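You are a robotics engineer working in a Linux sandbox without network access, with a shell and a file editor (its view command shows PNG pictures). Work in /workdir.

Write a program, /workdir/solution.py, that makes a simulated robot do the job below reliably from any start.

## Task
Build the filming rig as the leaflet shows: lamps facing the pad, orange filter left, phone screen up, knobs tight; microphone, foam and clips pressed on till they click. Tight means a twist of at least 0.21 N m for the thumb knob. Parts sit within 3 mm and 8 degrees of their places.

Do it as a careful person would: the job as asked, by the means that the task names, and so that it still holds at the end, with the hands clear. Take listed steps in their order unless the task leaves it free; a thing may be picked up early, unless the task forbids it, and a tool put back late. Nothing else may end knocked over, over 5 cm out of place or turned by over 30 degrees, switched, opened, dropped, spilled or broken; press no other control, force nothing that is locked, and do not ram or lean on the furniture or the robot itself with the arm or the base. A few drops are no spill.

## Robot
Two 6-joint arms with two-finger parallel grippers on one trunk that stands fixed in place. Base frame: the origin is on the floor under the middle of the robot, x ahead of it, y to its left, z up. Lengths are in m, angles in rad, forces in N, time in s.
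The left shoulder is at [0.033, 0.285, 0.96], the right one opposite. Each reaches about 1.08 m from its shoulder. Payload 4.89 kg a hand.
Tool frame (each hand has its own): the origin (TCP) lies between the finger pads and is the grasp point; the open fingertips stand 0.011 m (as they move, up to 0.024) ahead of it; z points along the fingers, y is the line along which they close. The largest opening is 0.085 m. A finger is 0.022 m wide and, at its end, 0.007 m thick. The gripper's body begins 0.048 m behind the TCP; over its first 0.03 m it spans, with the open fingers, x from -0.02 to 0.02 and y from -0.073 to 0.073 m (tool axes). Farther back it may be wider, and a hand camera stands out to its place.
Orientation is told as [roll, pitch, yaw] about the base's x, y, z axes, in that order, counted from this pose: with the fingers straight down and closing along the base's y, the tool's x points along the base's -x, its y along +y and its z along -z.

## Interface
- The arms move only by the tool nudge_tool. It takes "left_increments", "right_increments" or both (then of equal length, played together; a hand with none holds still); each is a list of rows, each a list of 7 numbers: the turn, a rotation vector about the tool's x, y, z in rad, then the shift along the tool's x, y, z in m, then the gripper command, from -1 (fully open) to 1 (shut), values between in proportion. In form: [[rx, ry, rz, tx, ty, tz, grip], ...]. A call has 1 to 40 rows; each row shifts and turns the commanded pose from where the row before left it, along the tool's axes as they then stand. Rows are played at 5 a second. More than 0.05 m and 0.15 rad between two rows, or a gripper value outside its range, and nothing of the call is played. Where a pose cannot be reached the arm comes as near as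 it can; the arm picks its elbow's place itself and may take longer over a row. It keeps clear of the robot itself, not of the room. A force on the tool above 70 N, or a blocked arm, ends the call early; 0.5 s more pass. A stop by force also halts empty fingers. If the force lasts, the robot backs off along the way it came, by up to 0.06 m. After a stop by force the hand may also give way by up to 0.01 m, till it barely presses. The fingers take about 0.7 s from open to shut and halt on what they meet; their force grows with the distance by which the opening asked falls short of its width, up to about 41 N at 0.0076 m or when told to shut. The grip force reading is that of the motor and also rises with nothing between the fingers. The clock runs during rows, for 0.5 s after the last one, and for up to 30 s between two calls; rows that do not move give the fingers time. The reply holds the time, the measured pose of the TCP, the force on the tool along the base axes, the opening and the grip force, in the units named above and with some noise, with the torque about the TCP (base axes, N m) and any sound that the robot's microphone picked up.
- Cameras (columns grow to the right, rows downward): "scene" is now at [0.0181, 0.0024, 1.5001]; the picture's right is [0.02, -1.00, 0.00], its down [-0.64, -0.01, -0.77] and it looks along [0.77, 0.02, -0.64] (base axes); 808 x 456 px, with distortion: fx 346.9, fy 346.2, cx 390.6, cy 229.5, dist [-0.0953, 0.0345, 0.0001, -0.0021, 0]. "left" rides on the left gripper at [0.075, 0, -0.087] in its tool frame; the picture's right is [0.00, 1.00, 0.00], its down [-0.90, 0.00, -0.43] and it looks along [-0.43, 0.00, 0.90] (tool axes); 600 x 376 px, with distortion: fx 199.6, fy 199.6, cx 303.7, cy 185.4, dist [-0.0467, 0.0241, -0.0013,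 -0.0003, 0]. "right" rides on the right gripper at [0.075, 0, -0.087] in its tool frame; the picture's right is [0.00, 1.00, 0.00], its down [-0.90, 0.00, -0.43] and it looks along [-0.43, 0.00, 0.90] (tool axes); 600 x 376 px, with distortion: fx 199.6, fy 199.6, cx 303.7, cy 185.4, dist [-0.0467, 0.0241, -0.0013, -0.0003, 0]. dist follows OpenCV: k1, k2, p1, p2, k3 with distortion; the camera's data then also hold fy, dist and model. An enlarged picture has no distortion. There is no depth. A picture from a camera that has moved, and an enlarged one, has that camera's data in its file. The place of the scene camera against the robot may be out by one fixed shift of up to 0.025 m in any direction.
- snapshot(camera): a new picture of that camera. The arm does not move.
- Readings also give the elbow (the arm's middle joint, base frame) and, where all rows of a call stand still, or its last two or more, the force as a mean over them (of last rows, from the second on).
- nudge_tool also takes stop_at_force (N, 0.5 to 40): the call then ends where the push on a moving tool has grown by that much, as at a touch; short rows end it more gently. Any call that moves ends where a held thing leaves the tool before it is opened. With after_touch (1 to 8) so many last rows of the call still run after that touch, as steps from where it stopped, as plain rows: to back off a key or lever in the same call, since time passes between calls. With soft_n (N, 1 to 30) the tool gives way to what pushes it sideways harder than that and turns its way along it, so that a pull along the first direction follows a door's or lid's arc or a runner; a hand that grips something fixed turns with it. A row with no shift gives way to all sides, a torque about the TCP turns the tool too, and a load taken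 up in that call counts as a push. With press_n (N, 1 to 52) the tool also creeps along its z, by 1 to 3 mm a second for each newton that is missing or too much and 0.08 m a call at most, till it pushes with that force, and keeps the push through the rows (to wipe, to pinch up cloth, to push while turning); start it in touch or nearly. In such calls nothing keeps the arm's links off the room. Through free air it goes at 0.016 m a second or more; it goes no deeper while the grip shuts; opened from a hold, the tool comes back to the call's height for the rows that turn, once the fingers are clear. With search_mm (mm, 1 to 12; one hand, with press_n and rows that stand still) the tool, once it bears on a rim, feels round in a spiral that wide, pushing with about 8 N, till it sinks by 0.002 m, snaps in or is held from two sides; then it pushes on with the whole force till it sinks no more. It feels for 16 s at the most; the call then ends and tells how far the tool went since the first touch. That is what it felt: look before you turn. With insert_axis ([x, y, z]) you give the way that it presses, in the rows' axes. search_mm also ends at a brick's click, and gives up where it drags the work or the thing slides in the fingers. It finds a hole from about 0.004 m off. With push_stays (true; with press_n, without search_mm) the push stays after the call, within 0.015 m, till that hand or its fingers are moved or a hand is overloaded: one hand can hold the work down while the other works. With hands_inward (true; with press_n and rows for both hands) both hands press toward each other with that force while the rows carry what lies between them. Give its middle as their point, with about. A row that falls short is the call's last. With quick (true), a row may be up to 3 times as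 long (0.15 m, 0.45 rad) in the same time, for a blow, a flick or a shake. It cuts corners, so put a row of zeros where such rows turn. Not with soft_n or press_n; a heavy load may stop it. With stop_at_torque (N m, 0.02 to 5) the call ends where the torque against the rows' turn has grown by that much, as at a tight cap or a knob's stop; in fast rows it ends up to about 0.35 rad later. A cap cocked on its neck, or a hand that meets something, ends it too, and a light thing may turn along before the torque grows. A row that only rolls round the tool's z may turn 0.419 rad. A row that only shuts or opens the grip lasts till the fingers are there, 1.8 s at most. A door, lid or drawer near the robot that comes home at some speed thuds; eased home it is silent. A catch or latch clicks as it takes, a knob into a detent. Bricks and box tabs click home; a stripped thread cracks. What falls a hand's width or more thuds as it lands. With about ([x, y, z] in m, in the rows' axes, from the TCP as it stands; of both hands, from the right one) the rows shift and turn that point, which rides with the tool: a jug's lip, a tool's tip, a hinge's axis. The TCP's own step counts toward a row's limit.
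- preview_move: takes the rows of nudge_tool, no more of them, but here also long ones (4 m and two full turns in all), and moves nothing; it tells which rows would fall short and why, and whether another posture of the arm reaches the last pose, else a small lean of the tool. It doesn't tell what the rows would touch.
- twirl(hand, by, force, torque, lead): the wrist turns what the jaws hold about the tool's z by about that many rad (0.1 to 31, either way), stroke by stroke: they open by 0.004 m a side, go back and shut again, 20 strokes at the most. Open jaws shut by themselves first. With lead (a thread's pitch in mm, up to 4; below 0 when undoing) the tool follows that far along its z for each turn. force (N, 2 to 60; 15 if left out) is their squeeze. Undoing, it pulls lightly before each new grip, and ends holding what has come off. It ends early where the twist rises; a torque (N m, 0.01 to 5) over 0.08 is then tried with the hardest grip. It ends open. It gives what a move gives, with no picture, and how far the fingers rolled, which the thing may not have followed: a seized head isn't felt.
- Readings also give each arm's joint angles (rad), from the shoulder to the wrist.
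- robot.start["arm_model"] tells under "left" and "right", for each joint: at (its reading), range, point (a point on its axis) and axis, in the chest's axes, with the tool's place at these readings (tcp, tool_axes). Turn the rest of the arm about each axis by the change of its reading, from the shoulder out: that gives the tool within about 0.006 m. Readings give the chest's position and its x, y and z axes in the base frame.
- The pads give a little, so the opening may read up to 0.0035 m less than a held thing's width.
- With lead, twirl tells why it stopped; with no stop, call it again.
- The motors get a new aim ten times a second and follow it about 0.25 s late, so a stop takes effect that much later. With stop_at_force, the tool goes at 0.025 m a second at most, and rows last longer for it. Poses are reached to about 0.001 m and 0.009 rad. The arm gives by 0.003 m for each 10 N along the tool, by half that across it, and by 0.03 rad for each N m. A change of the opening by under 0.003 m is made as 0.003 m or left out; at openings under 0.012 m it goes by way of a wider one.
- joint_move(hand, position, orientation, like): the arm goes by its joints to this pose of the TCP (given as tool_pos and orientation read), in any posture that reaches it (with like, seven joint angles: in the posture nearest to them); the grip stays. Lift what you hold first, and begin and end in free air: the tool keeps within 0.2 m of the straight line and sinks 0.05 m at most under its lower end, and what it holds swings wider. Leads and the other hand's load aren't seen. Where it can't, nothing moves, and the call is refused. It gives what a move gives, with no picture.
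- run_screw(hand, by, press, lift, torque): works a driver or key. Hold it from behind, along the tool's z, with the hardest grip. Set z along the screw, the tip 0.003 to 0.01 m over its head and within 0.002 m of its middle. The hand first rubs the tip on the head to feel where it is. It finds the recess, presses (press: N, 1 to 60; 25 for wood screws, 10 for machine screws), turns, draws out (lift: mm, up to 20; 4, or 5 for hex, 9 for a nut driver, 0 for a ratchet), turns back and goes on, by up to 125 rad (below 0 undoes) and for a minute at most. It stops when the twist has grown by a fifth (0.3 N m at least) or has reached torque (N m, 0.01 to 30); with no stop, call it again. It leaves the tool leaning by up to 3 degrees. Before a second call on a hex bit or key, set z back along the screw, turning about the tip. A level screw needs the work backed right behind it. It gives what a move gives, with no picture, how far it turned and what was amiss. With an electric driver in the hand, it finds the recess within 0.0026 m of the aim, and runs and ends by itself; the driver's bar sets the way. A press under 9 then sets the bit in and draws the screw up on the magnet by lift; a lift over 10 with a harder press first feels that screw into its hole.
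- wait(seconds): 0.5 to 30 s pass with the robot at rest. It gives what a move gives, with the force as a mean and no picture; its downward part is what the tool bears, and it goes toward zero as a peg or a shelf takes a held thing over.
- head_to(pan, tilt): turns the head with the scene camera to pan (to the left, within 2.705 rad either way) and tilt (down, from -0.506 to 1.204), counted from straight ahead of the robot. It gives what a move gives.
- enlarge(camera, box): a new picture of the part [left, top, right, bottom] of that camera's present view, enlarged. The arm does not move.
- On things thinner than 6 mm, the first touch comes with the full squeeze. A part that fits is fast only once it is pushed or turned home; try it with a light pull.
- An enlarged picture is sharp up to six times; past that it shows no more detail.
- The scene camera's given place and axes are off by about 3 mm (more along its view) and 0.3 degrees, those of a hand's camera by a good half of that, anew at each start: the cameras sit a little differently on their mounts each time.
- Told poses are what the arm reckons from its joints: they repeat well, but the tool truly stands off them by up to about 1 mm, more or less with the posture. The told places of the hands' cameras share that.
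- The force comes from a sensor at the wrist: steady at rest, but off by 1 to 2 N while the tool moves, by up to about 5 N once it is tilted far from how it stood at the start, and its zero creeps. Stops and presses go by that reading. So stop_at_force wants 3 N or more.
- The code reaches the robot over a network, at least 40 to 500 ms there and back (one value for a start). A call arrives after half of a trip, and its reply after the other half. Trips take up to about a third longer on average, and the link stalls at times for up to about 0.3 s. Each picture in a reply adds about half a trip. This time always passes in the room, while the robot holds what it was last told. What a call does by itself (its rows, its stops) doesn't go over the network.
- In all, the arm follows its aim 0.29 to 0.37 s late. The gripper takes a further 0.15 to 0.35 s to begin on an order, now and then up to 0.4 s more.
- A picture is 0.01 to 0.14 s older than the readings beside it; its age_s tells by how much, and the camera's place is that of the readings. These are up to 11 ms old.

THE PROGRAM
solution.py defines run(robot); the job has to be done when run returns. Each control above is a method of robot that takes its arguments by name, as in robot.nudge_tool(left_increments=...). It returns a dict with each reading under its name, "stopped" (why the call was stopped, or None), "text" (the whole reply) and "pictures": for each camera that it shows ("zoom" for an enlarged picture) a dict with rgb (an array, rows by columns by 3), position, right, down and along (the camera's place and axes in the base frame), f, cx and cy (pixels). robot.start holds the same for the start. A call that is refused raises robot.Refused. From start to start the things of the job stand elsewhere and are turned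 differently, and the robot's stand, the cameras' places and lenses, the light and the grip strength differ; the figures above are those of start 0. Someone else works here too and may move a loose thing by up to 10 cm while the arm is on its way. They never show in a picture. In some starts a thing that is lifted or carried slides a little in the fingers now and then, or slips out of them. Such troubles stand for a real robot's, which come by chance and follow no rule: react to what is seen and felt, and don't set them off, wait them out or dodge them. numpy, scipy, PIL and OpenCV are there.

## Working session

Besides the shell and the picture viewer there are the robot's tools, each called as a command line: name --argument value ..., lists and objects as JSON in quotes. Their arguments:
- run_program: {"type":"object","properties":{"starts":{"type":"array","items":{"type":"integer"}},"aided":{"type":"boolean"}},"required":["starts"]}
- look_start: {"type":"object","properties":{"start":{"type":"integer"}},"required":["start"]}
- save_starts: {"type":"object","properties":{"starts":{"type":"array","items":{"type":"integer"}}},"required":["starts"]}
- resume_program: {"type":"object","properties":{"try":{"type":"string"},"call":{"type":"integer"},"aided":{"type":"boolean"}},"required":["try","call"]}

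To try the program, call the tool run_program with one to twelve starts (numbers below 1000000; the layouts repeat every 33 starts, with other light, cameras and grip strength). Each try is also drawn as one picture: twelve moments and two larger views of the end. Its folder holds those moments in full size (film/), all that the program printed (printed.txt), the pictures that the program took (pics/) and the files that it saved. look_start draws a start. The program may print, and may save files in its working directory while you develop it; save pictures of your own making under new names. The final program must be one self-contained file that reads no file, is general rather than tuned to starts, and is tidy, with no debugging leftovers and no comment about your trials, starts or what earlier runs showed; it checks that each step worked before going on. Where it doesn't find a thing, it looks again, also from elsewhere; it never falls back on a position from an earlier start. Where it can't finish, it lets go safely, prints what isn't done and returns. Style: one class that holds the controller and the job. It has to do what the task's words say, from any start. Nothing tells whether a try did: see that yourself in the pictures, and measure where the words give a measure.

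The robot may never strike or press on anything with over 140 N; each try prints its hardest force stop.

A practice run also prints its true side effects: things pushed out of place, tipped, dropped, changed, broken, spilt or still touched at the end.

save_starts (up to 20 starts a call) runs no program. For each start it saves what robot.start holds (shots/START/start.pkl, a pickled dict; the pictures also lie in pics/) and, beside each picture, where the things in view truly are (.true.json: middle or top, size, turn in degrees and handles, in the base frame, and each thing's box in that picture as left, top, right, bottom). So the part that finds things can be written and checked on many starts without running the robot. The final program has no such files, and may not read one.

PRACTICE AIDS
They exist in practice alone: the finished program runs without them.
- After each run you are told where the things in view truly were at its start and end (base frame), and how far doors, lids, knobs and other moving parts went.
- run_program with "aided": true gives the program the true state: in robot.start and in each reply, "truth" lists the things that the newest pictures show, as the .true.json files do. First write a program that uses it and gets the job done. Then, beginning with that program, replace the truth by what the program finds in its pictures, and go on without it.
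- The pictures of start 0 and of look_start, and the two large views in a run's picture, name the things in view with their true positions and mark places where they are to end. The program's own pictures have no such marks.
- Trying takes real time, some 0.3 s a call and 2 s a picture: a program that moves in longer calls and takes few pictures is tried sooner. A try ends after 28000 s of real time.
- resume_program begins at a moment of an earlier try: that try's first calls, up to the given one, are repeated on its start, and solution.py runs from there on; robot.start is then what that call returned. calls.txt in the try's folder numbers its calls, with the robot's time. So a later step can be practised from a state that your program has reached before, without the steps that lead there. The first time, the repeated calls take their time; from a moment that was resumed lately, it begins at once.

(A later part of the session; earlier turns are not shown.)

```bash
cd /workdir && sed -n 1480,1870p solution.py
```

```text
        return [(other.shape, other.pose) for other in self.obstacles(thing)]

    def look_around(self, hand, point, radius, distance, count, lean=0.45, thing=None):
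        """Pictures of a place, or of the thing there, from several sides, which change with each mishap."""
        outward = unit((point - SHOULDER * [1, SIDE[hand.name], 1]) * [1, 1, 0])
        sights = [rot(lean * np.cross(rot(way * Z) @ outward, Z)) @ -Z
                  for way in np.linspace(-1.3, 1.3, count) + 0.9 * self.mishaps]
        views = [view for sight in sights for view in self.look(hand, point, radius, distance, sight, thing)]
        if not views:
            raise self.trouble("the cameras can't get a view of it")
        return views

    def nearest_hand(self, point):
        return self.hands["left" if point[1] > 0 else "right"]

    def inspect(self, thing):
        """Looks closely at a loose part and finds how it lies."""
        shape, point = thing.shape, place(thing.pose, thing.shape.middle)
        distance = max(0.19, 2 * shape.radius + 0.03)
        views = self.look_around(self.nearest_hand(point), point, shape.radius + 0.015, distance, 2, thing=thing)

        def fitted(guess):
            T, support = refine(shape, guess, views, [0.002] * 3 + [0.03] * 3, self.others(thing))
            return merit(shape, T, views, support), support, T

        fits = [fitted(thing.pose)]
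        if not self.aloft(thing):
            masked = copies(views)
            self.mask(masked, [other for other in self.obstacles(thing) if other.shape.high[2] < 0.1])
            fits.append(fitted(search(thing.kind, masked, [point], 3)[0]))
        if max(fit[1] for fit in fits) < 0.75:
            fits += [fitted(T) for T in wander(shape, thing.pose, views, pose(point), [0.006] * 3 + [0.2] * 3)]
        if max(fit[1] for fit in fits) < 0.7:
            fits += [fitted(rummage(thing.kind, views, [point], [0.3 * shape.radius], ground)[0])
                     for ground in self.reliefs(thing)]
        if thing.kind.name in FLAT:
            over = pose(2 * shape.skin[:, 2].mean() * Z, rot(np.pi * X))
            fits.append(fitted(max(fits, key=lambda fit: fit[0])[2] @ over))
            fits.append(fitted(fits[-1][2] @ over))
        score, thing.support, T = max(fits, key=lambda fit: fit[0] + 0.005 * fit[2][2, 2])
        if thing.support < 0.5 or score < (0.3 if thing.hint is None else 0.45 - 0.03 * self.mishaps):
            self.decoys.append((thing.kind.name, point))
            thing.pose, thing.hint = (thing.pose, point) if thing.hint is None else (None, thing.hint)
            raise self.trouble("it is not where it was")
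        thing.pose, thing.hint = T, None

    # ------------------------------------------------------------ planning

    def jaw_room(self, hand, thing, T, tools, gap):
        """How near the hand, that far open, comes to anything on its way to these grips on a part at that pose."""
        poses = np.concatenate([tools @ pose(-back * Z) for back in (0, 0.012, 0.025, APPROACH)])
        obstacles = self.obstacles(thing) + [Record(shape=thing.shape, pose=T)]
        return self.clearance(hand, poses, hand_balls(min(gap, FULL_OPEN)), obstacles, 5 * MM).reshape(4, -1).min(0)

    def crowding(self, hand, thing, state, tools, width):
        """What the nearness of other things adds to the cost of these grips."""
        poses = np.concatenate([shifted(tools, way) for way in state.ways])
        shut = self.clearance(hand, poses, hand_balls(width), self.obstacles(thing), 5 * MM).reshape(len(state.ways), -1).min(0)
        narrow, wide = (self.jaw_room(hand, thing, state.pose, tools, width + 2 * margin) for margin in (state.margin, 7 * MM))
        above = self.clearance(hand, shifted(tools, 0.2 * Z), hand_balls(width), [], passing=True)
        reached = (reach_room(hand.name, tools @ pose(-APPROACH * Z)) > 0.002) & (above > 0.02)
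        costs = 0.25 * np.clip(1 - shut / (4 * MM), 0, 1) + 0.25 * np.clip(1 - np.minimum(wide, shut + MM) / (2 * MM), 0, 1)
        return np.where(reached & (np.minimum(shut, narrow) > 0.9 * MM - state.daring), costs, np.inf)

    def parking(self, thing, ups):
        """Poses with one of these sides up in which the part could be set down on free ground, each with what it costs."""
        grid = np.array(list(product(np.arange(self.front + 0.05, self.middle[0] + 0.14, 0.01),
                                     self.middle[1] + np.arange(-0.52, 0.53, 0.01), [TABLE])))
        size, level = min(thing.shape.radius, 0.06), np.ones(len(grid), bool)
        for tray in self.fixtures[:2]:
            inside = (tray.shape.high - np.abs(place(inv(tray.pose), grid)))[:, :2].min(1)
            grid[inside > 0, 2], level = MAT, level & (np.abs(inside) > 0.8 * size + 0.005)
        points = np.vstack([place(other.pose, part) for other in self.obstacles(thing)
                            for part in (other.shape.edge, other.shape.skin)])
        crowd = cKDTree(points[points[:, 2] > MAT + 0.5 * MM, :2])
        room = crowd.query(grid[:, :2])[0] - size
        level &= (np.abs(place(inv(self.base.pose), grid)) > self.base.shape.high + size + 0.01)[:, :2].any(1)
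        costs = (10 * np.clip(0.055 - room, 0, 1) + 0.5 * np.linalg.norm(grid - thing.pose[:3, 3], axis=1)
                 + 0.7 * (grid[:, 0] - self.front))
        costs[~level | (room < 0.012)] = np.inf
        turns, found = ways_to_lie(ups, thing.kind.turns, 30), []
        while len(turns) and costs.min() < np.inf and len(found) < 7 * len(turns):
            spot = grid[costs.argmin()]
            found += [(T, costs.min()) for T in resting(thing.shape, turns, spot, spot[2])
                      for outline in [place(T, thing.shape.edge)[:, :2]] if crowd.query(outline)[0].min() > 6 * MM
                      and outline[:, 0].min() > self.front + 0.015 and outline[:, 1].max() < self.wall - 0.04]
            costs[np.linalg.norm((grid - spot) * [0.7, 1, 0], axis=1) < 0.1] = np.inf
        return found

    def way_out(self, thing):
        """The shifts that take a loose part into free air: up, or first out of a seat that it is partly in."""
        for spot in self.next_step():
            seat, way = self.seat(spot)
            left = seat[:3, 3] + way - thing.pose[:3, 3]
            if spot.kind == thing.kind.name and np.linalg.norm(left - way / 2) < np.linalg.norm(way) / 2 + 3 * MM:
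                return [unit(way) * (left @ unit(way)), unit(way) * (left @ unit(way)) + LIFT * Z]
        return [LIFT * Z]

    def plan(self, thing, goals, way, parking=(), leaning=False):
        """The cheapest chain of moves that takes the part to one of the goals, which it enters against that way.

        Goals and parking are poses with what they cost. Gives the chain's cost and its first move, or None if there is none.
        """
        kind, hands = thing.kind, list(self.hands.values())
        leaving, entering, lifted = [0 * Z] + self.way_out(thing), [0 * Z, way / 2, way, way + HOVER * Z], [0 * Z, LIFT * Z]
        states = [Record(pose=thing.pose, ways=leaving, margin=3.5 * MM, daring=0.3 * MM * self.mishaps, extra=0.0)]
        states += [Record(pose=T, ways=entering, margin=2 * MM, daring=0.0, extra=cost) for T, cost in goals]
        states += [Record(pose=T, ways=lifted, margin=3.5 * MM, daring=0.0, extra=REGRIP + cost) for T, cost in parking]
        costs = np.array([[ease(hand.name, kind, state.pose, state.ways[::len(state.ways) - 1]) for state in states]
                          for hand in hands], np.float32)
        for k, state in enumerate(states):
            costs[:, k] += headroom(kind, state.pose) + (upper_end(kind, state.pose) if leaning and 0 < k <= len(goals) else 0)
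        for name, tool in thing.misses:
            unlike = np.sum(((thing.pose @ kind.grips)[..., :3, :3] - tool[:3, :3]) ** 2, (-1, -2))
            costs[list(self.hands).index(name), 0] += 0.1 + 0.5 * np.exp(-4 * unlike)
        best, checked = costs.min(2), np.zeros(costs.shape, bool)
        for _ in range(400):
            cost, moves = cheapest(best, np.array([state.extra for state in states]) + 1e-3, len(goals))
            open_ends = [(h, a, b) for h, g, *ends in moves for a, b in (ends, ends[::-1])
                         if not checked[h, a, costs[h, a, :, g].argmin(), g]]
            if not open_ends:
                break
            for h, a, b in open_ends:
                promise = np.where(checked[h, a], np.inf, costs[h, a] + best[h, b])
                likes, grips = np.unravel_index(np.argsort(promise, None)[:min(80, np.isfinite(promise).sum())], promise.shape)
                for width in np.unique(kind.widths[grips]):
                    like, grip = likes[kind.widths[grips] == width], grips[kind.widths[grips] == width]
                    tools = states[a].pose @ kind.grips[like, grip]
                    costs[h, a, like, grip] += self.crowding(hands[h], thing, states[a], tools, width)
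                checked[h, a, likes, grips], best[h, a] = True, costs[h, a].min(0)
        if open_ends or not moves:
            return np.inf, None
        h, grip, _, end = moves[0]
        take, leave = (kind.grips[costs[h, k, :, grip].argmin(), grip] for k in (0, end))
        return cost, Record(hand=hands[h], grip=take, width=kind.widths[grip], target=states[end].pose @ leave @ inv(take),
                            last=end <= len(goals) and not leaning)

    def plan_turning(self, thing, seat, way):
        """The first move that brings a flat part right side up, handy for its seat: it is leant on an edge and let down."""
        start, goals = thing.pose, []
        for T, cost in self.parking(thing, [Z]):
            thing.pose = T
            cost += min(self.plan(thing, [(seat, 0)], way)[0], 8)
            goals += [(tipped(thing.shape, T, lean * T[:3, :3] @ axis), cost + lean)
                      for axis, lean in product((X, -X, Y, -Y), (0.6, 1.0, 1.2))]
        thing.pose = start
        return self.plan(thing, goals, LIFT * Z, self.parking(thing, [-Z]), leaning=True)[1]

    # ------------------------------------------------------------ taking and giving

    def widest_gap(self, hand, thing, tool, width, margins):
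        """The widest opening that the surroundings allow for this grip."""
        gaps = np.minimum(width + 2 * MM * np.array(margins), FULL_OPEN)
        rooms = np.array([self.jaw_room(hand, thing, thing.pose, tool[None], gap)[0] for gap in gaps])
        return gaps[np.argmax(rooms >= min(rooms.max(), 2.5 * MM))]

    def pick(self, thing, move):
        """Takes the part by the planned grip and lifts it. A grip that fails is less liked from then on."""
        hand, shape, soft = move.hand, thing.shape, thing.kind.name == "foam"
        tool = thing.pose @ move.grip
        thing.misses.append((hand.name, tool))
        gap = self.widest_gap(hand, thing, tool, move.width, (10, 7, 5, 3.5))
        self.clear_way(hand)
        self.set_gap(hand, gap)
        self.travel(hand, tool @ pose(-APPROACH * Z))
        view = self.shoot(hand, place(thing.pose, shape.middle), shape.radius + 0.005)
        T, support = refine(shape, thing.pose, [view], [0.002, 0.002, 0.0005, 0.01, 0.01, 0.02], self.others(thing))
        if support > 0.6 * thing.support and merit(shape, T, [view], support) > 0.25:
            thing.pose, tool = T, T @ move.grip
        elif self.veiled(thing, view.pose[None, :3, 3])[0] < 0.4:
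            thing.hint = place(thing.pose, shape.middle)
            raise self.trouble("it is not where it was")
        hand.retreat = [tool @ pose(-APPROACH * Z)]
        self.settle(hand, hand.retreat[0], -tool[:3, 2], within=0.45 * MM)
        if not self.creep(hand, tool, 7, 0.004):
            raise self.trouble("the fingers met something on their way", look=False)
        for squeeze in (move.width + MM, move.width - 0.005, move.width - 0.005) if soft else [0]:
            self.set_gap(hand, squeeze)
        if not soft and not max(move.width - 0.007, 0.002) < self.opening(hand) < move.width + 0.002:
            self.set_gap(hand, gap)
            raise self.trouble("the fingers did not close on it", look=False)
        hand.retreat = [shifted(hand.aim, way) for way in self.way_out(thing)]
        hand.load, hand.hold, hand.width, hand.views = thing, inv(move.grip), move.width, []
        if not self.play(hand, path([hand.aim] + hand.retreat, 0.005), stop_at_force=20):
            self.play(hand, line(hand.aim, tool, 0.003))
            self.release(hand)
            raise self.trouble("it is stuck", look=False)
        hand.retreat, thing.misses, thing.pressed = [], thing.misses[:-1], False
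        self.measure_hold(hand)

    def note_hold(self, hand, view):
        """Keeps a picture of the held part, in the tool's frame."""
        hand.views.append(Record(**{**vars(view), "pose": hand.mount, "blockers": self.blockers(hand, np.eye(4), False)}))

    def measure_hold(self, hand):
        """Finds how the part sits in the hand, which is in free air. Tells whether it has stayed as it was.

        It may have slid and turned between the pads. If not, the earlier pictures with their other backgrounds count too.
        """
        self.check_grip(hand)
        shape, soft, gap = hand.load.shape, hand.load.kind.name == "foam", self.opening(hand)
        if soft:
            across = hand.hold[1, :3]
            shape = make_shape([(shape.corners + np.outer(shape.corners @ across, across) * (gap / hand.width - 1), "red")])
        elif hand.load.kind.name == "clip":
            shape = blunted(shape)
        self.note_hold(hand, self.shoot(hand, place(hand.aim @ hand.hold, shape.middle), shape.radius + 0.012, past_load=False))
        newest, pads, free = hand.views[-1:], (tip_reach(gap) - 0.006) * Z, [0.0015, 0.0005, 0.0015, 0.03, 0.04, 0.02]

        def fitted(T, views, sigma):
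            return refine(shape, T, views, sigma, pivot=place(inv(T), pads))

        def slide(T):
            return np.abs(place(T, shape.corners) - place(hand.hold, shape.corners)).max()

        steady = fitted(hand.hold, hand.views[-5:], [0.0012, 0.0005, 0.0012, 0.012, 0.02, 0.012])[0]
        T, support = steady, fitted(steady, newest, [1e-4] * 3 + [1e-3] * 3)[1]
        if slide(steady) > 3 * MM:
            T, support = fitted(steady, newest, free)
        for spread, enough in (([0.004, 0, 0.004, 0.03, 0.1, 0], 0.9), ([0.012, 0.001, 0.012, 0.15, 0.5, 0.15], 0.6)):
            if support < enough:
                fits = [fitted(guess, newest, free)
                        for guess in (T, shifted(T, spread[2] * Z), *wander(shape, hand.hold, newest, pose(pads), spread))]
                T, support = max([(T, support + min(0.1, 0.4 * (1 - support)))] + fits,
                                 key=lambda fit: fit[1] - 0.35 * np.linalg.norm(rotvec(fit[0][:3, :3] @ T[:3, :3].T)))
        if soft and support < 0.7:
            self.set_gap(hand, 0)
            self.check_grip(hand)
        stayed = T is steady or slide(T) < 1.5 * MM
        hand.hold, hand.views = T, hand.views if T is steady else newest
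        return stayed

    def carry(self, hand, tool):
        """Takes the hand with its part to that pose. Tells whether the part has stayed as it was between the fingers."""
        self.travel(hand, tool)
        return self.measure_hold(hand)

    def check_grip(self, hand):
        """If the fingers have met, notes that the part is gone and has to be looked for around here."""
        if self.opening(hand) < 1.5 * MM:
            hand.load.pose, hand.load.hint, hand.load = None, place(hand.aim @ hand.hold, hand.load.shape.middle), None
            raise self.trouble("it slipped out of the fingers")

    def release(self, hand):
        """Lets go of the part where it is and draws the hand back."""
        thing, hand.load = hand.load, None
        thing.pose, hand.retreat = self.measured(hand) @ hand.hold, [hand.aim @ pose(-APPROACH * Z)]
        self.set_gap(hand, self.widest_gap(hand, thing, hand.aim, max(self.opening(hand) + MM, hand.width), (7, 5, 3.5, 2)))
        self.draw_back(hand)

    def draw_back(self, hand):
        """Takes the hand back into free air the way it came."""
        stops, hand.retreat = hand.retreat, []
        if stops:
            self.play(hand, path([hand.aim] + stops, 0.004 if hand.load else 0.012))
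            self.reckon(hand)

    def suits(self, hand, targets, ways):
        """Which of these poses of the held part the hand can reach, with room for itself, when shifted by each of the ways."""
        good = np.ones(len(targets), bool)
        for way in ways:
            tools = shifted(targets, way) @ inv(hand.hold)
            good &= (reach_room(hand.name, tools) > 0) & (tools[:, 2, 2] < -0.2)
            good[good] = self.clearance(hand, tools[good], hand_balls(hand.width), far=5 * MM) > 0
        return good

    def put_down(self, hand, target=None):
        """Sets the held part down in that pose or, if the hand can't, in the best other one."""
        thing, ways = hand.load, [0.5 * MM * Z, 0.015 * Z]
        if target is None or not self.suits(hand, target[None], ways)[0]:
            options = self.parking(thing, thing.kind.stands) + [(T, cost + 3) for T, cost in self.parking(thing, thing.kind.ups)]
            targets = np.concatenate([T @ like_turns(thing.kind.turns) for T, _ in options])
            costs = np.repeat([cost for _, cost in options], thing.kind.turns) + (targets @ inv(hand.hold))[:, 2, 2]
            order = np.argsort(costs)
            batches = (batch[self.suits(hand, batch, ways)] for batch in np.array_split(targets[order], len(order) // 100 + 1))
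            target = next((batch[0] for batch in batches if len(batch)), None)
        if target is None:
            T = hand.aim @ hand.hold
            target = resting(thing.shape, T[None, :3, :3], place(options[0][0], thing.shape.middle), MAT)[0]
        self.carry(hand, shifted(target, 0.015 * Z) @ inv(hand.hold))
        tool = target @ inv(hand.hold)
        self.travel(hand, shifted(tool, 0.012 * Z))
        self.creep(hand, shifted(tool, -3 * MM * Z), 4, MM)
        if thing.kind.name in FLAT and abs(target[2, 2]) < 0.95:
            self.let_down(hand)
        else:
            self.release(hand)

    def let_down(self, hand):
        """Lets go of a flat part that leans on an edge. Where it can turn between the pads, the hand first guides it down."""
        thing, T = hand.load, self.measured(hand) @ hand.hold
        fall = rotvec(turn_onto(T[:3, 2] * np.sign(T[2, 2]), Z))
        if abs(unit(fall) @ hand.aim[:3, 1]) > 0.9:
            pads = np.array([(x * MM, 0, tip_reach(hand.width) - 4 * MM) for x in (-8, 0, 8)])
            pad = pads[np.abs(place(inv(hand.hold), pads) - thing.shape.middle)[:, 2].argmin()]
            rise = rotvec(turn_onto(hand.aim[:3, 2], -Z))
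            poses = np.array([pose(place(tipped(thing.shape, T, k * fall) @ inv(hand.hold), pad),
                                   rot(k * rise) @ hand.aim[:3, :3]) for k in np.linspace(0, 0.85, 30)]) @ pose(-pad)
            free = (reach_room(hand.name, poses) > 0) & (self.clearance(hand, poses, hand_balls(hand.width + 0.01)) > 2 * MM)
            hand.load = None
            self.play(hand, poses[np.minimum.accumulate(free)], stop_at_force=15)
            hand.load = thing
        self.release(hand)
        thing.pose = tipped(thing.shape, T, fall)

    # ------------------------------------------------------------ fitting

    def relocate(self, thing, T):
        """Notes a new pose of a part, which what is built on it shares."""
        for other in self.things:
            if other.host is thing:
                self.relocate(other, T @ inv(thing.pose) @ other.pose)
        thing.pose = T

    def peek(self, hand, tool, host, point, radius):
        """Measures the host around that point from two places near that pose of the tool, past what the hand holds."""
        offsets = np.array(list(product(*[np.arange(-3, 4) * 0.018] * 2, (0.012, 0.03, 0.055))))
        poses = shifted(np.tile(tool, (len(offsets), 1, 1)), offsets)
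        poses = poses[reach_room(hand.name, poses) > 0.002]
        poses = poses[self.clearance(hand, poses, self.outline(hand)) > 7 * MM]
        others, sigma = self.others(host), np.array([0.002, 0.002, 0.001, 0.006, 0.006, 0.01])
        if len(poses) > 1:
            gains = np.array([insight(host.shape, host.pose, self.imagine(hand, T, point, radius), others, point) for T in poses])
            spreads = np.linalg.inv(gains[:, None] + gains + np.diag(sigma ** -2.0))[..., [0, 1, 2], [0, 1, 2]] @ [1, 1, 0.3]
            away = np.linalg.norm(poses[:, :3, 3] - tool[:3, 3], axis=1)
            costs = np.log(spreads) + 3 * (away[:, None] + away) + 9 * np.eye(len(poses))
            views = []
            for T in poses[list(np.unravel_index(costs.argmin(), costs.shape))]:
                self.travel(hand, T)
                views.append(self.shoot(hand, point, radius))
                if hand.load:
                    self.note_hold(hand, views[-1])
        else:
            views = self.look_around(hand, point, radius + 0.02, 0.22, 2, 0.3)
        T, support = refine(host.shape, host.pose, views, sigma, others, pivot=place(inv(host.pose), point))
        if support < 0.55:
            raise self.trouble("the rig is not where it was")
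        self.relocate(host, T)

    def seat(self, spot):
        """Where the part of that place is to end, and the way from there to where it is free."""
        host = spot.host.part.pose
        T = host @ spot.at
        if spot.posts:
            left, right = (place(post.part.pose, 0.1505 * Z) for post in spot.posts)
            T = pose((left + right) / 2, turn_onto(T[:3, 0], (right - left) * [1, 1, 0]) @ T[:3, :3])
        return T, host[:3, :3] @ spot.way

    def goal(self, spot):
        """Where the part of that place is let go, and the way from there to where it is free."""
        seat, way = self.seat(spot)
        return shifted(seat, spot.drop), way - spot.drop

    def best_like(self, hand, spot, like):
        """Of the part's like turns in its seat, the one nearest to the given one that suits the way it is held."""
        (seat, way), likes = self.seat(spot), like_turns(hand.load.kind.turns)
        likes = likes[self.suits(hand, seat @ likes, [unit(way) * 1.5 * MM + spot.drop, way, way + HOVER * Z])]
        if not len(likes):
            self.put_down(hand)
            raise self.trouble("it has to be gripped anew", look=False)
        return likes[np.abs(likes - like).sum((1, 2)).argmin()]

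    def find_seat(self, hand, spot, like, hold):
        """Measures what a part is to sit on, with the tool turned as it is when it brings the part in that hold."""
        (seat, way), shape = self.seat(spot), self.kinds[spot.kind].shape
        T = shifted(seat @ like, way + HOVER * Z)
        radius = 0.05 if spot.posts else max(0.05, shape.high[:2].max() + 0.02)
        marks = [(post.part, place(post.part.pose, 0.16 * Z)) for post in spot.posts]
        for mark, point in marks or [(spot.host.part, seat[:3, 3] + way[2] * Z)]:
            self.peek(hand, shifted(T, (point - place(T, shape.middle)) * [1, 1, 0]) @ inv(hold), mark, point, radius)

    def line_up(self, hand, spot, like, aside, peeking):
        """Measures the held part, and the seat if peeking, and brings the part exactly before its seat, or that far aside.

        It halts a little higher first, in case the part has slid down on the way. Gives the pose that the part is to reach.
        """
        for _ in range(3):
            like = self.best_like(hand, spot, like)
            if peeking:
                self.find_seat(hand, spot, like, hand.hold)
            seat, way = self.seat(spot)
            target = shifted(seat @ like, spot.host.part.pose[:3, :3] @ aside)
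            before = shifted(target, way + HOVER * Z)
            if (self.carry(hand, raised(hand.name, before @ inv(hand.hold), 2 * HOVER))
                    and self.carry(hand, before @ inv(hand.hold))):
                break
        target = target @ inv(like) @ self.best_like(hand, spot, like)
        goal = shifted(target, way + HOVER * Z) @ inv(hand.hold)
        if np.abs(goal - hand.aim).max() > 0.03:
            self.travel(hand, goal)
        self.settle(hand, goal, Z, hand.hold[:3, 3])
```

```bash
cd /workdir && sed -n 1870,2219p solution.py; cat tmp/hs.py; cat tmp/he.py
```

```text
        self.settle(hand, goal, Z, hand.hold[:3, 3])
        return target

    def slide_in(self, hand, spot, target):
        """Moves the held part into its seat, and feels around for it if it is stopped at the mouth. Tells whether it got in."""
        way, tool, lamp, clicks = self.seat(spot)[1], target @ inv(hand.hold), spot.kind == "lamp", self.clicks
        slack = spot.slack if lamp else max(spot.slack, 0.3 * way[2])

        def short():
            return ((self.measured(hand) @ hand.hold)[:3, 3] - target[:3, 3]) @ unit(way)

        hand.retreat, hand.views = [shifted(tool, way), shifted(tool, way + HOVER * Z)], []
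        if lamp:
            touched = not self.creep(hand, shifted(hand.aim, -(HOVER + 4 * MM) * Z), 4, MM) and self.reply["stopped"]
            if not touched or self.measured(hand)[2, 3] > tool[2, 3] + 3 * MM:
                del hand.retreat[0]
                return False
            tool[2, 3] = hand.retreat[0][2, 3] = hand.aim[2, 3] - 0.4 * MM
            self.play(hand, hand.retreat[:1], 3)
        self.creep(hand, shifted(tool, -0.008 * unit(way)), 8 if lamp else 6, 1.3 * MM)
        if short() > slack and self.clicks == clicks:
            self.play(hand, [], 1, press_n=10, search_mm=3, insert_axis=(-unit(way) @ hand.aim[:3, :3]).tolist())
            if spot.host.kind == "lamp":
                spot.host.fast = spot.host.part.pressed = False
        hand.retreat[0] = shifted(hand.aim, way - (short() - MM) * unit(way))
        on_top = lamp and self.measured(hand)[2, 3] > tool[2, 3] + 3 * MM
        return self.clicks > clicks or -0.012 < short() < slack and not on_top

    def insert(self, hand, spot, like):
        """Guides the held part into its seat. Where that fails, it measures anew, and then tries a little to each side."""
        for attempt, aside in enumerate(1.3 * MM * np.array([0 * Z, 0 * Z, X, -X, Y, -Y])):
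            if self.slide_in(hand, spot, self.line_up(hand, spot, like, aside, attempt or spot.kind not in LOFTY)):
                return
            self.draw_back(hand)
            if not self.measure_hold(hand):
                self.creep(hand, raised(hand.name, hand.aim, LIFT), 15, 0.004)
        self.put_down(hand)
        raise self.trouble("it does not go in", look=False)

    def push(self, hand, force, out=Z):
        """Presses against that direction with that force, and eases off again."""
        self.creep(hand, shifted(hand.aim, -force * 0.7 * MM * out), force, MM)
        self.play(hand, line(hand.aim, self.measured(hand), 0.003))

    def press_home(self, thing, spot, force):
        """Presses a part that stands in its seat further in, with the shut fingers of the hand that can do it more upright."""
        out, balls = unit(self.seat(spot)[1]), hand_balls(0)
        point = place(thing.pose, thing.shape.high * Z) if out[2] > 0.5 else place(thing.pose, 0.022 * Z) + 0.031 * out
        hands = sorted(self.hands.values(), key=lambda hand: np.linalg.norm(hand.aim[:3, 3] - point))
        for tilt, hand in product(np.radians([0, 15, -15, 30, -30, 45, -45]), hands):
            tools = np.array([pose(point, rot(yaw * Z) @ rot(tilt * Y) @ DOWN) for yaw in np.radians(np.arange(0, 360, 15))])
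            tools = tools @ pose(-tip_reach(0) * Z - 0.008 * np.sign(tilt) * X)
            tools = tools[reach_room(hand.name, shifted(tools, 0.015 * out)) > 0.002]
            tools = tools[np.minimum(self.clearance(hand, tools, balls, self.obstacles(thing)),
                                     self.clearance(hand, shifted(tools, 0.004 * out), balls)) > 2 * MM]
            if len(tools):
                break
        else:
            raise self.trouble("the fingers can't get at it")
        tool = tools[np.abs(tools - hand.aim).sum((1, 2)).argmin()]
        self.clear_way(hand)
        self.set_gap(hand, 0)
        self.travel(hand, shifted(tool, 0.015 * out))
        hand.retreat = [hand.aim, shifted(hand.aim, 0.015 * Z)]
        self.creep(hand, shifted(tool, -0.015 * out), 5, 1.3 * MM)
        self.push(hand, force, out)
        self.draw_back(hand)
        self.relocate(thing, shifted(thing.pose, -(self.misfit(spot, thing, thing.pose)[0] @ out) * out))

    def stroke(self, hand, knob):
        """The longest turn that the hand can give the knob with little tilt, as tool poses around its rim's middle."""
        rim, best = pose(place(knob.pose, KNOB_RIM)), []
        for tilt in np.radians([0, 10, -10, 20, -20, 30, -30, 40, -40, 50, -50]):
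            grip = pose(turn=rot(tilt * Y) @ DOWN) @ pose((6 * MM - tip_reach(0.032)) * Z)
            poses = np.array([pose(turn=rot(-yaw * Z)) @ grip for yaw in np.arange(0, 4 * np.pi, STROKE_STEP)])
            free = np.min([reach_room(hand.name, rim @ poses @ pose(-back * Z)) for back in (0, APPROACH)], 0) > 0.004
            free &= self.clearance(hand, rim @ poses, hand_balls(KNOB_GAP), self.obstacles(knob)) > MM
            ends = np.flatnonzero(np.r_[True, ~free, True])
            longest = np.diff(ends).argmax()
            arc = poses[ends[longest]:ends[longest + 1] - 1]
            if len(arc) > len(best) and len(best) < 14:
                best = arc[max(0, len(arc) // 2 - 15):][:31]
        return best

    def twist(self, hand, knob):
        """The torque on the tool about the knob's axis."""
        lever = self.measured(hand)[:3, 3] - knob.pose[:3, 3]
        return (self.reading(hand, "ft_torque") + np.cross(lever, self.reading(hand, "ft_force")))[2]

    def drift(self, hand, knob, poses):
        """How the twist that the wrist reads changes along a stroke with open jaws, as a tilted tool swings round."""
        marks, readings = np.arange(0, len(poses), 2 + len(poses) // 16), [self.twist(hand, knob)]
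        for last, mark in zip(marks, marks[1:]):
            self.play(hand, poses[last + 1:mark + 1])
            readings.append(self.twist(hand, knob))
        self.play(hand, poses[:marks[-1]][::-1])
        curve = np.polyval(np.polyfit(marks, readings, 2), np.arange(len(poses)))
        return curve - curve[0]

    def tighten(self, knob):
        """Runs a knob that sits on its stud down stroke by stroke, and turns it on in small steps till it is tight."""
        hand, arc = max(((hand, self.stroke(hand, knob)) for hand in self.hands.values()),
                        key=lambda pair: len(pair[1]) and min(len(pair[1]), 14) - 5 * pair[1][0][2, 2] + 0.01 * len(pair[1]))
        if len(arc) < 5:
            raise self.trouble("the hand has no room to turn it")
        self.clear_way(hand)
        self.set_gap(hand, KNOB_GAP)
        self.travel(hand, pose(place(knob.pose, KNOB_RIM)) @ arc[0] @ pose(-APPROACH * Z))
        turned, seen, snug, drift = 0.0, -np.inf, False, None
        while turned < 3 * THREAD:
            if turned > seen + 6:
                view, seen = self.shoot(hand, place(knob.pose, knob.shape.middle), 0.025), turned
                T, support = refine(knob.shape, knob.pose, [view], [0.001, 0.001, 0.002, 0.005, 0.005, 1e-4], self.others(knob))
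                if support < 0.5:
                    raise self.trouble("it is not on its stud")
                knob.pose = T
            poses, done = pose(place(knob.pose, KNOB_RIM)) @ arc, 0
            hand.retreat = [poses[0] @ pose(-APPROACH * Z)]
            self.settle(hand, poses[0], -poses[0][:3, 2], within=0.6 * MM)
            drift = self.drift(hand, knob, poses) if drift is None else drift
            idle = self.twist(hand, knob) + drift
            self.set_gap(hand, 0)
            if not snug:
                pieces = np.array_split(poses[1:], min(1 + int(np.ptp(drift) / 0.06), len(arc) // 3))
                snug = not all(self.play(hand, piece, stop_at_torque=0.12) for piece in pieces)
                done = np.abs(poses - hand.aim).max((1, 2)).argmin()
            twists = [0.0]
            while snug and done < len(arc) - 1 and min(twists[-2:]) < TIGHT and twists[-1] < 1.3 * TIGHT and len(twists) < 40:
                step = np.clip(TIGHT - twists[-1], 0.02, 0.08)
                axis = pose(knob.pose[:3, 3])
                self.play(hand, [axis @ pose(turn=rot(-step * Z)) @ inv(axis) @ hand.aim], 3)
                done += step / STROKE_STEP
                twists.append(self.twist(hand, knob) - idle[int(done)])
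                snug = len(twists) < 6 or max(twists) > 0.09
            hand.retreat, borne = [hand.aim @ pose(-APPROACH * Z)], self.twist(hand, knob)
            self.set_gap(hand, KNOB_GAP)
            if twists[-1] >= TIGHT and borne - self.twist(hand, knob) > 0.85 * TIGHT:
                return self.draw_back(hand)
            turned += done * STROKE_STEP
            knob.pose = shifted(knob.pose, -done * STROKE_STEP * LEAD * Z * (not snug))
            self.play(hand, poses[int(done):0:-1], 1)
        raise self.trouble("it does not get tight")

    def misfit(self, spot, thing, T):
        """How far a part at that pose is shifted and turned from its seat."""
        seat, middle = self.seat(spot)[0], thing.shape.middle * Z
        turn = np.linalg.norm(rotvec((inv(seat @ like_turns(thing.kind.turns)) @ T)[:, :3, :3]), axis=1).min()
        shift = place(T, middle) - place(seat, middle)
        shift[2] -= np.clip(shift[2], -THREAD * LEAD, 0) * (spot.kind == "knob")
        return shift, angle(T[:3, 2], seat[:3, 2]) if thing.kind.turns == ROUND else turn

    def in_seat(self, thing, spot, views, within):
        """Whether the views show the part that near to its seat; None if it is hidden. A lamp may have slid along its shoe."""
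        (seat, way), shape, others = self.seat(spot), thing.shape, self.others(thing)
        seats = seat @ like_turns(thing.kind.turns)
        guesses = seats[np.abs(seats - thing.pose).sum((1, 2)).argmin()], thing.pose
        T, support = max((refine(shape, guess, views, [min(0.4 * within, 0.002)] * 2 + [0.002] + [0.02] * 3, others)
                          for guess in guesses), key=lambda fit: fit[1])
        shift, turn = self.misfit(spot, thing, T)
        if support < 0.58:
            return None if sum(len(visible_edges(shape, T, view, others)) for view in views) < 40 else False
        self.relocate(thing, T)
        shift -= np.clip(shift @ unit(way), 0, 0.01) * unit(way) * (spot.kind == "lamp")
        return np.linalg.norm(shift) < within and turn < 40 * within and shape.radius * angle(T[:3, 2], seat[:3, 2]) < 2 * within

    def slid_out(self, spot):
        """Whether the part of that place is a lamp that has left the end of its shoe."""
        out = self.misfit(spot, spot.part, spot.part.pose)[0] @ unit(self.seat(spot)[1])
        return spot.kind == "lamp" and out > (4 * MM if spot.part.pressed else 1.8 * MM)

    def confirm(self, thing, spot, views, within):
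        """Whether the part sits in its place, as far as can be seen; if the views leave a doubt, it is looked at closely."""
        if self.in_seat(thing, spot, views, within):
            return True
        host, point, radius = spot.host.part, place(thing.pose, thing.shape.middle), thing.shape.radius
        views = self.look_around(self.nearest_hand(point), point, radius + 0.03, max(0.19, 2 * radius), 3, thing=thing)
        T, support = refine(host.shape, host.pose, views, [0.002, 0.002, 0.001, 0.006, 0.006, 0.01], self.others(host))
        if support > 0.55:
            self.relocate(host, T)
        return self.in_seat(thing, spot, views, within) in (True, None)

    def click_in(self, hand, spot):
        """Presses the held part home. Nothing guides a clip along the bridge, so it is also tried a little to each side."""
        clicks, above, along = self.clicks, shifted(hand.aim, 3 * MM * Z), spot.host.part.pose[:3, 0]
        self.set_gap(hand, 0)
        self.push(hand, 24)
        for aside in (2.2, -2.2, 4.4, -4.4, 0) if spot.kind == "clip" else ():
            if self.clicks == clicks:
                start = shifted(above, aside * MM * along)
                self.play(hand, path([hand.aim, shifted(hand.aim, (above - hand.aim)[2, 3] * Z), start], 0.003), stop_at_force=10)
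                self.creep(hand, shifted(start, -0.01 * Z), 6, 1.3 * MM)
                self.push(hand, 24)

    def fit(self, hand, spot, like):
        """Puts the held part into its place."""
        thing, clicks = hand.load, self.clicks
        self.insert(hand, spot, like)
        if spot.kind in CLICKING and self.clicks == clicks:
            self.click_in(hand, spot)
        self.release(hand)
        self.secure(hand, thing, spot, clicks)

    def secure(self, hand, thing, spot, clicks):
        """Presses a part that stands in its seat till there is one more click, if it is to click, and checks how it sits."""
        if spot.kind in CLICKING and not thing.pressed:
            for force in (28, 34, 40):
                if self.clicks == clicks:
                    self.press_home(thing, spot, force)
            if self.clicks == clicks:
                raise self.trouble("it gives no click", look=False)
            thing.pose[:3, 3], thing.pressed = self.seat(spot)[0][:3, 3], True
        point = place(thing.pose, thing.shape.middle)
        in_sight = angle(point - (hand.aim @ hand.mount)[:3, 3], hand.aim[:3, 2]) < 0.7
        if not self.confirm(thing, spot, [self.shoot(hand, point, thing.shape.radius + 0.02)] if in_sight else [], leeway(thing)):
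            raise self.trouble("it does not sit in its place", look=False)
        thing.host, spot.part = spot.host.part, thing
        spot.fast = spot.kind != "knob" and not self.slid_out(spot)

    def fasten(self, spot):
        """Tightens a knob that is on its stud, or pushes a lamp back to the end of its shoe."""
        if spot.kind == "knob":
            self.tighten(spot.part)
        else:
            self.press_home(spot.part, spot, 7)
        spot.fast = spot.part.pressed = True

    # ------------------------------------------------------------ the job

    def holder(self, thing):
        return next((hand for hand in self.hands.values() if hand.load is thing), None)

    def choose(self, spots):
        """The next of these places to fill, with the part for it; mishaps step through the other choices."""
        things = [thing for thing in self.loose() if thing.kind.name in [spot.kind for spot in spots]]
        costs = {}
        for (i, thing), (j, spot) in product(enumerate(things), enumerate(spots)):
            if thing.kind.name == spot.kind and thing.pose is not None:
                seat, way = self.goal(spot)
                there = self.holder(thing).aim if self.holder(thing) else thing.pose
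                distance = np.linalg.norm(seat[:3, 3] - there[:3, 3])
                begun = self.holder(thing) or distance < 0.01
                costs[i, j] = distance + (-9 if begun else min(self.plan(thing, [(seat, 0)], way)[0], 3))
        if not costs:
            raise self.trouble("its part can't be found")
        order = sorted(costs, key=lambda pair: 1.01 * costs[pair] + costs.get((1 - pair[0], 1 - pair[1]), 0) * (costs[pair] > 0))
        i, j = order[self.mishaps // 2 % len(order) * (costs[order[0]] > 0)]
        return things[i], spots[j]

    def set_aside(self, thing):
        """Moves a loose part that is in the way to free ground."""
        self.inspect(thing)
        up = max(all_ups(thing.kind), key=lambda way: thing.pose[2, :3] @ way)
        options = [option for option in self.parking(thing, [up]) if np.linalg.norm((option[0] - thing.pose)[:3, 3]) > 0.06]
        move = self.plan(thing, options, LIFT * Z)[1]
        if move is None:
            raise self.trouble("another part is in the way")
        self.pick(thing, move)
        self.put_down(move.hand, move.target)

    def neighbours(self, thing, T, within):
        """The other loose parts that come that near to a part at that pose, the nearest first."""
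        points = place(T, np.vstack([thing.shape.edge, thing.shape.skin]))
        gaps = [(gap_to(other.shape, other.pose, points, 0.0).min(), other) for other in self.loose()
                if other is not thing and other.pose is not None and not self.holder(other)]
        return [other for gap, other in sorted(gaps, key=lambda pair: pair[0]) if gap < within]

    def bring(self, thing, spot):
        """Takes a part to its place, by way of regrips where it needs them."""
        for hand in self.hands.values():
            if hand.load is thing:
                self.measure_hold(hand)
                return self.fit(hand, spot, np.eye(4))
            if hand.load:
                self.put_down(hand)
        for _ in range(6):
            self.inspect(thing)
            (seat, way), (shift, turn) = self.goal(spot), self.misfit(spot, thing, thing.pose)
            near = np.linalg.norm(shift) < leeway(thing) + 3 * MM * (spot.kind in ("microphone", "foam"))
            if near and turn < 40 * leeway(thing) and self.mishaps % 3 < 2:
                return self.secure(self.nearest_hand(seat[:3, 3]), thing, spot, self.clicks)
            crowd = self.neighbours(thing, seat, 4 * MM)
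            cost, move = self.plan(thing, [(seat, 0)], way)
            if cost > 2 and not crowd:
                cost, move = self.plan(thing, [(seat, 0)], way, self.parking(thing, thing.kind.stands))
            if move is None and spot.kind in FLAT and thing.pose[2, 2] < 0.8:
                move = self.plan_turning(thing, seat, way)
            if move is None or crowd:
                crowd += self.neighbours(thing, thing.pose, 0.04) + self.neighbours(thing, seat, 0.04)
                if not crowd:
                    raise self.trouble("no grip serves", look=False)
                self.set_aside(crowd[0])
                continue
            if move.last and spot.kind in LOFTY:
                self.find_seat(move.hand, spot, inv(seat) @ move.target, inv(move.grip))
            self.pick(thing, move)
            if move.last:
                return self.fit(move.hand, spot, inv(seat) @ move.target)
            self.put_down(move.hand, move.target)
        raise self.trouble("it can't be stood up")

    def next_step(self):
        """The first step of the leaflet that is not done; empty if all are."""
        return next((step for step in self.steps if not all(spot.fast for spot in step)), [])

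    def advance(self):
        """Takes the job one part further. Tells whether the rig is built and checked."""
        for hand in self.hands.values():
            self.draw_back(hand)
        if self.stale:
            self.take_stock()
        step = self.next_step()
        slack = [spot for spot in step if spot.part and not spot.fast]
        if not step:
            self.check_rig()
            self.stale = bool(self.loose())
            return not self.next_step()
        if slack:
            self.fasten(slack[0])
        else:
            self.bring(*self.choose([spot for spot in step if spot.part is None]))
        return False

    def build(self):
        """Works through the leaflet as far as it gets, takes the hands away and tells what is left undone.

        Whatever goes wrong, a refused call too, is a mishap, after which the job goes on from what is known or seen anew.
        """
        built, reason = False, "the parts do not stay in their places"
        for _ in range(60):
            try:
                built, self.mishaps = self.advance(), 0
            except Exception as error:
                self.mishaps, reason = self.mishaps + 1, str(error)
                self.stale |= type(error) is not RuntimeError or self.mishaps % 3 == 0
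            if built or self.mishaps == 9:
                break
        for hand in self.hands.values():
            try:
                self.draw_back(hand)
                if hand.load:
                    self.put_down(hand)
                self.follow(hand, PARKED[hand.name])
            except Exception as error:
                print(f"The {hand.name} hand stays where it is, as {error}.")
        undone = [spot.name for step in self.steps for spot in step if not spot.fast] or ["the last check"]
        print("The rig is built." if built else f"Not done, as {reason}: {', '.join(undone)}.")


def run(robot):
    RigBuilder(robot).build()
import sys; sys.path.insert(0,'/workdir/tmp')
from rec import *
def before(r,T,shape):
    m=re.search(r'd \[(.*?)\] r \[(.*?)\]',r.line); d,w=[np.array(x.split(),float) for x in m.groups()]
    R=rot(-np.radians(w))@T[:3,:3]
    return pose(place(T,shape.middle)-d*MM-R@shape.middle,R)
def get(run,n):
    r=next(r for r in records(run,['hold']) if r.n==n)
    vs,Ts=views_of(r); sh=SH[r.kind]
    return r,vs[0],sh,before(r,Ts[0],sh),Ts[0]
def tile(view,sh,Ts,scale=2.5,size=(640,300),at=None):
    c=project(view,place(Ts[0],sh.middle if at is None else at))[0]
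    M=np.array([[scale,0,size[0]/2-scale*c[0]],[0,scale,size[1]/2-scale*c[1]]])
    im=cv2.warpAffine(np.ascontiguousarray(view.rgb[...,::-1]),M,size,flags=cv2.INTER_CUBIC)
    for T,col in zip(Ts,((255,0,0),(0,0,255),(0,200,0))):
        for p in project(view,place(T,sh.edge[visible_edges(sh,T,view)]))[0]:
            u,v=M@[p[0],p[1],1]; cv2.circle(im,(int(u*8),int(v*8)),10,col,-1,cv2.LINE_AA,3)
    return im
if __name__=='__main__':
    ims=[]
    for a in sys.argv[1:]:
        run,n=a.split('@'); r,v,sh,A,B=get(run[:3]+'_start'+run[3:],int(n))
        im=tile(v,sh,[A,B],3.2,(640,330),np.array([0,0.018,0.012])*(1 if A[1,1]>0 else [1,-1,1])); cv2.putText(im,a,(3,14),0,.5,(0,0,0),2); ims.append(im)
    cv2.imwrite('/workdir/tmp/m.png',np.vstack([np.hstack(ims[k:k+2]) for k in range(0,len(ims),2)]))
import sys; sys.path.insert(0,'/workdir/tmp')
from hs import *
ims=[]
for a in sys.argv[1:]:
    run,n=a.split('@'); r,v,sh,A,B=get(run[:3]+'_start'+run[3:],int(n))
    im=tile(v,sh,[A,B],1.8,(640,560)); cv2.putText(im,a,(3,14),0,.5,(0,0,0),2); ims.append(im)
cv2.imwrite('/workdir/tmp/m.png',np.vstack([np.hstack(ims[k:k+2]) for k in range(0,len(ims),2)]))
```

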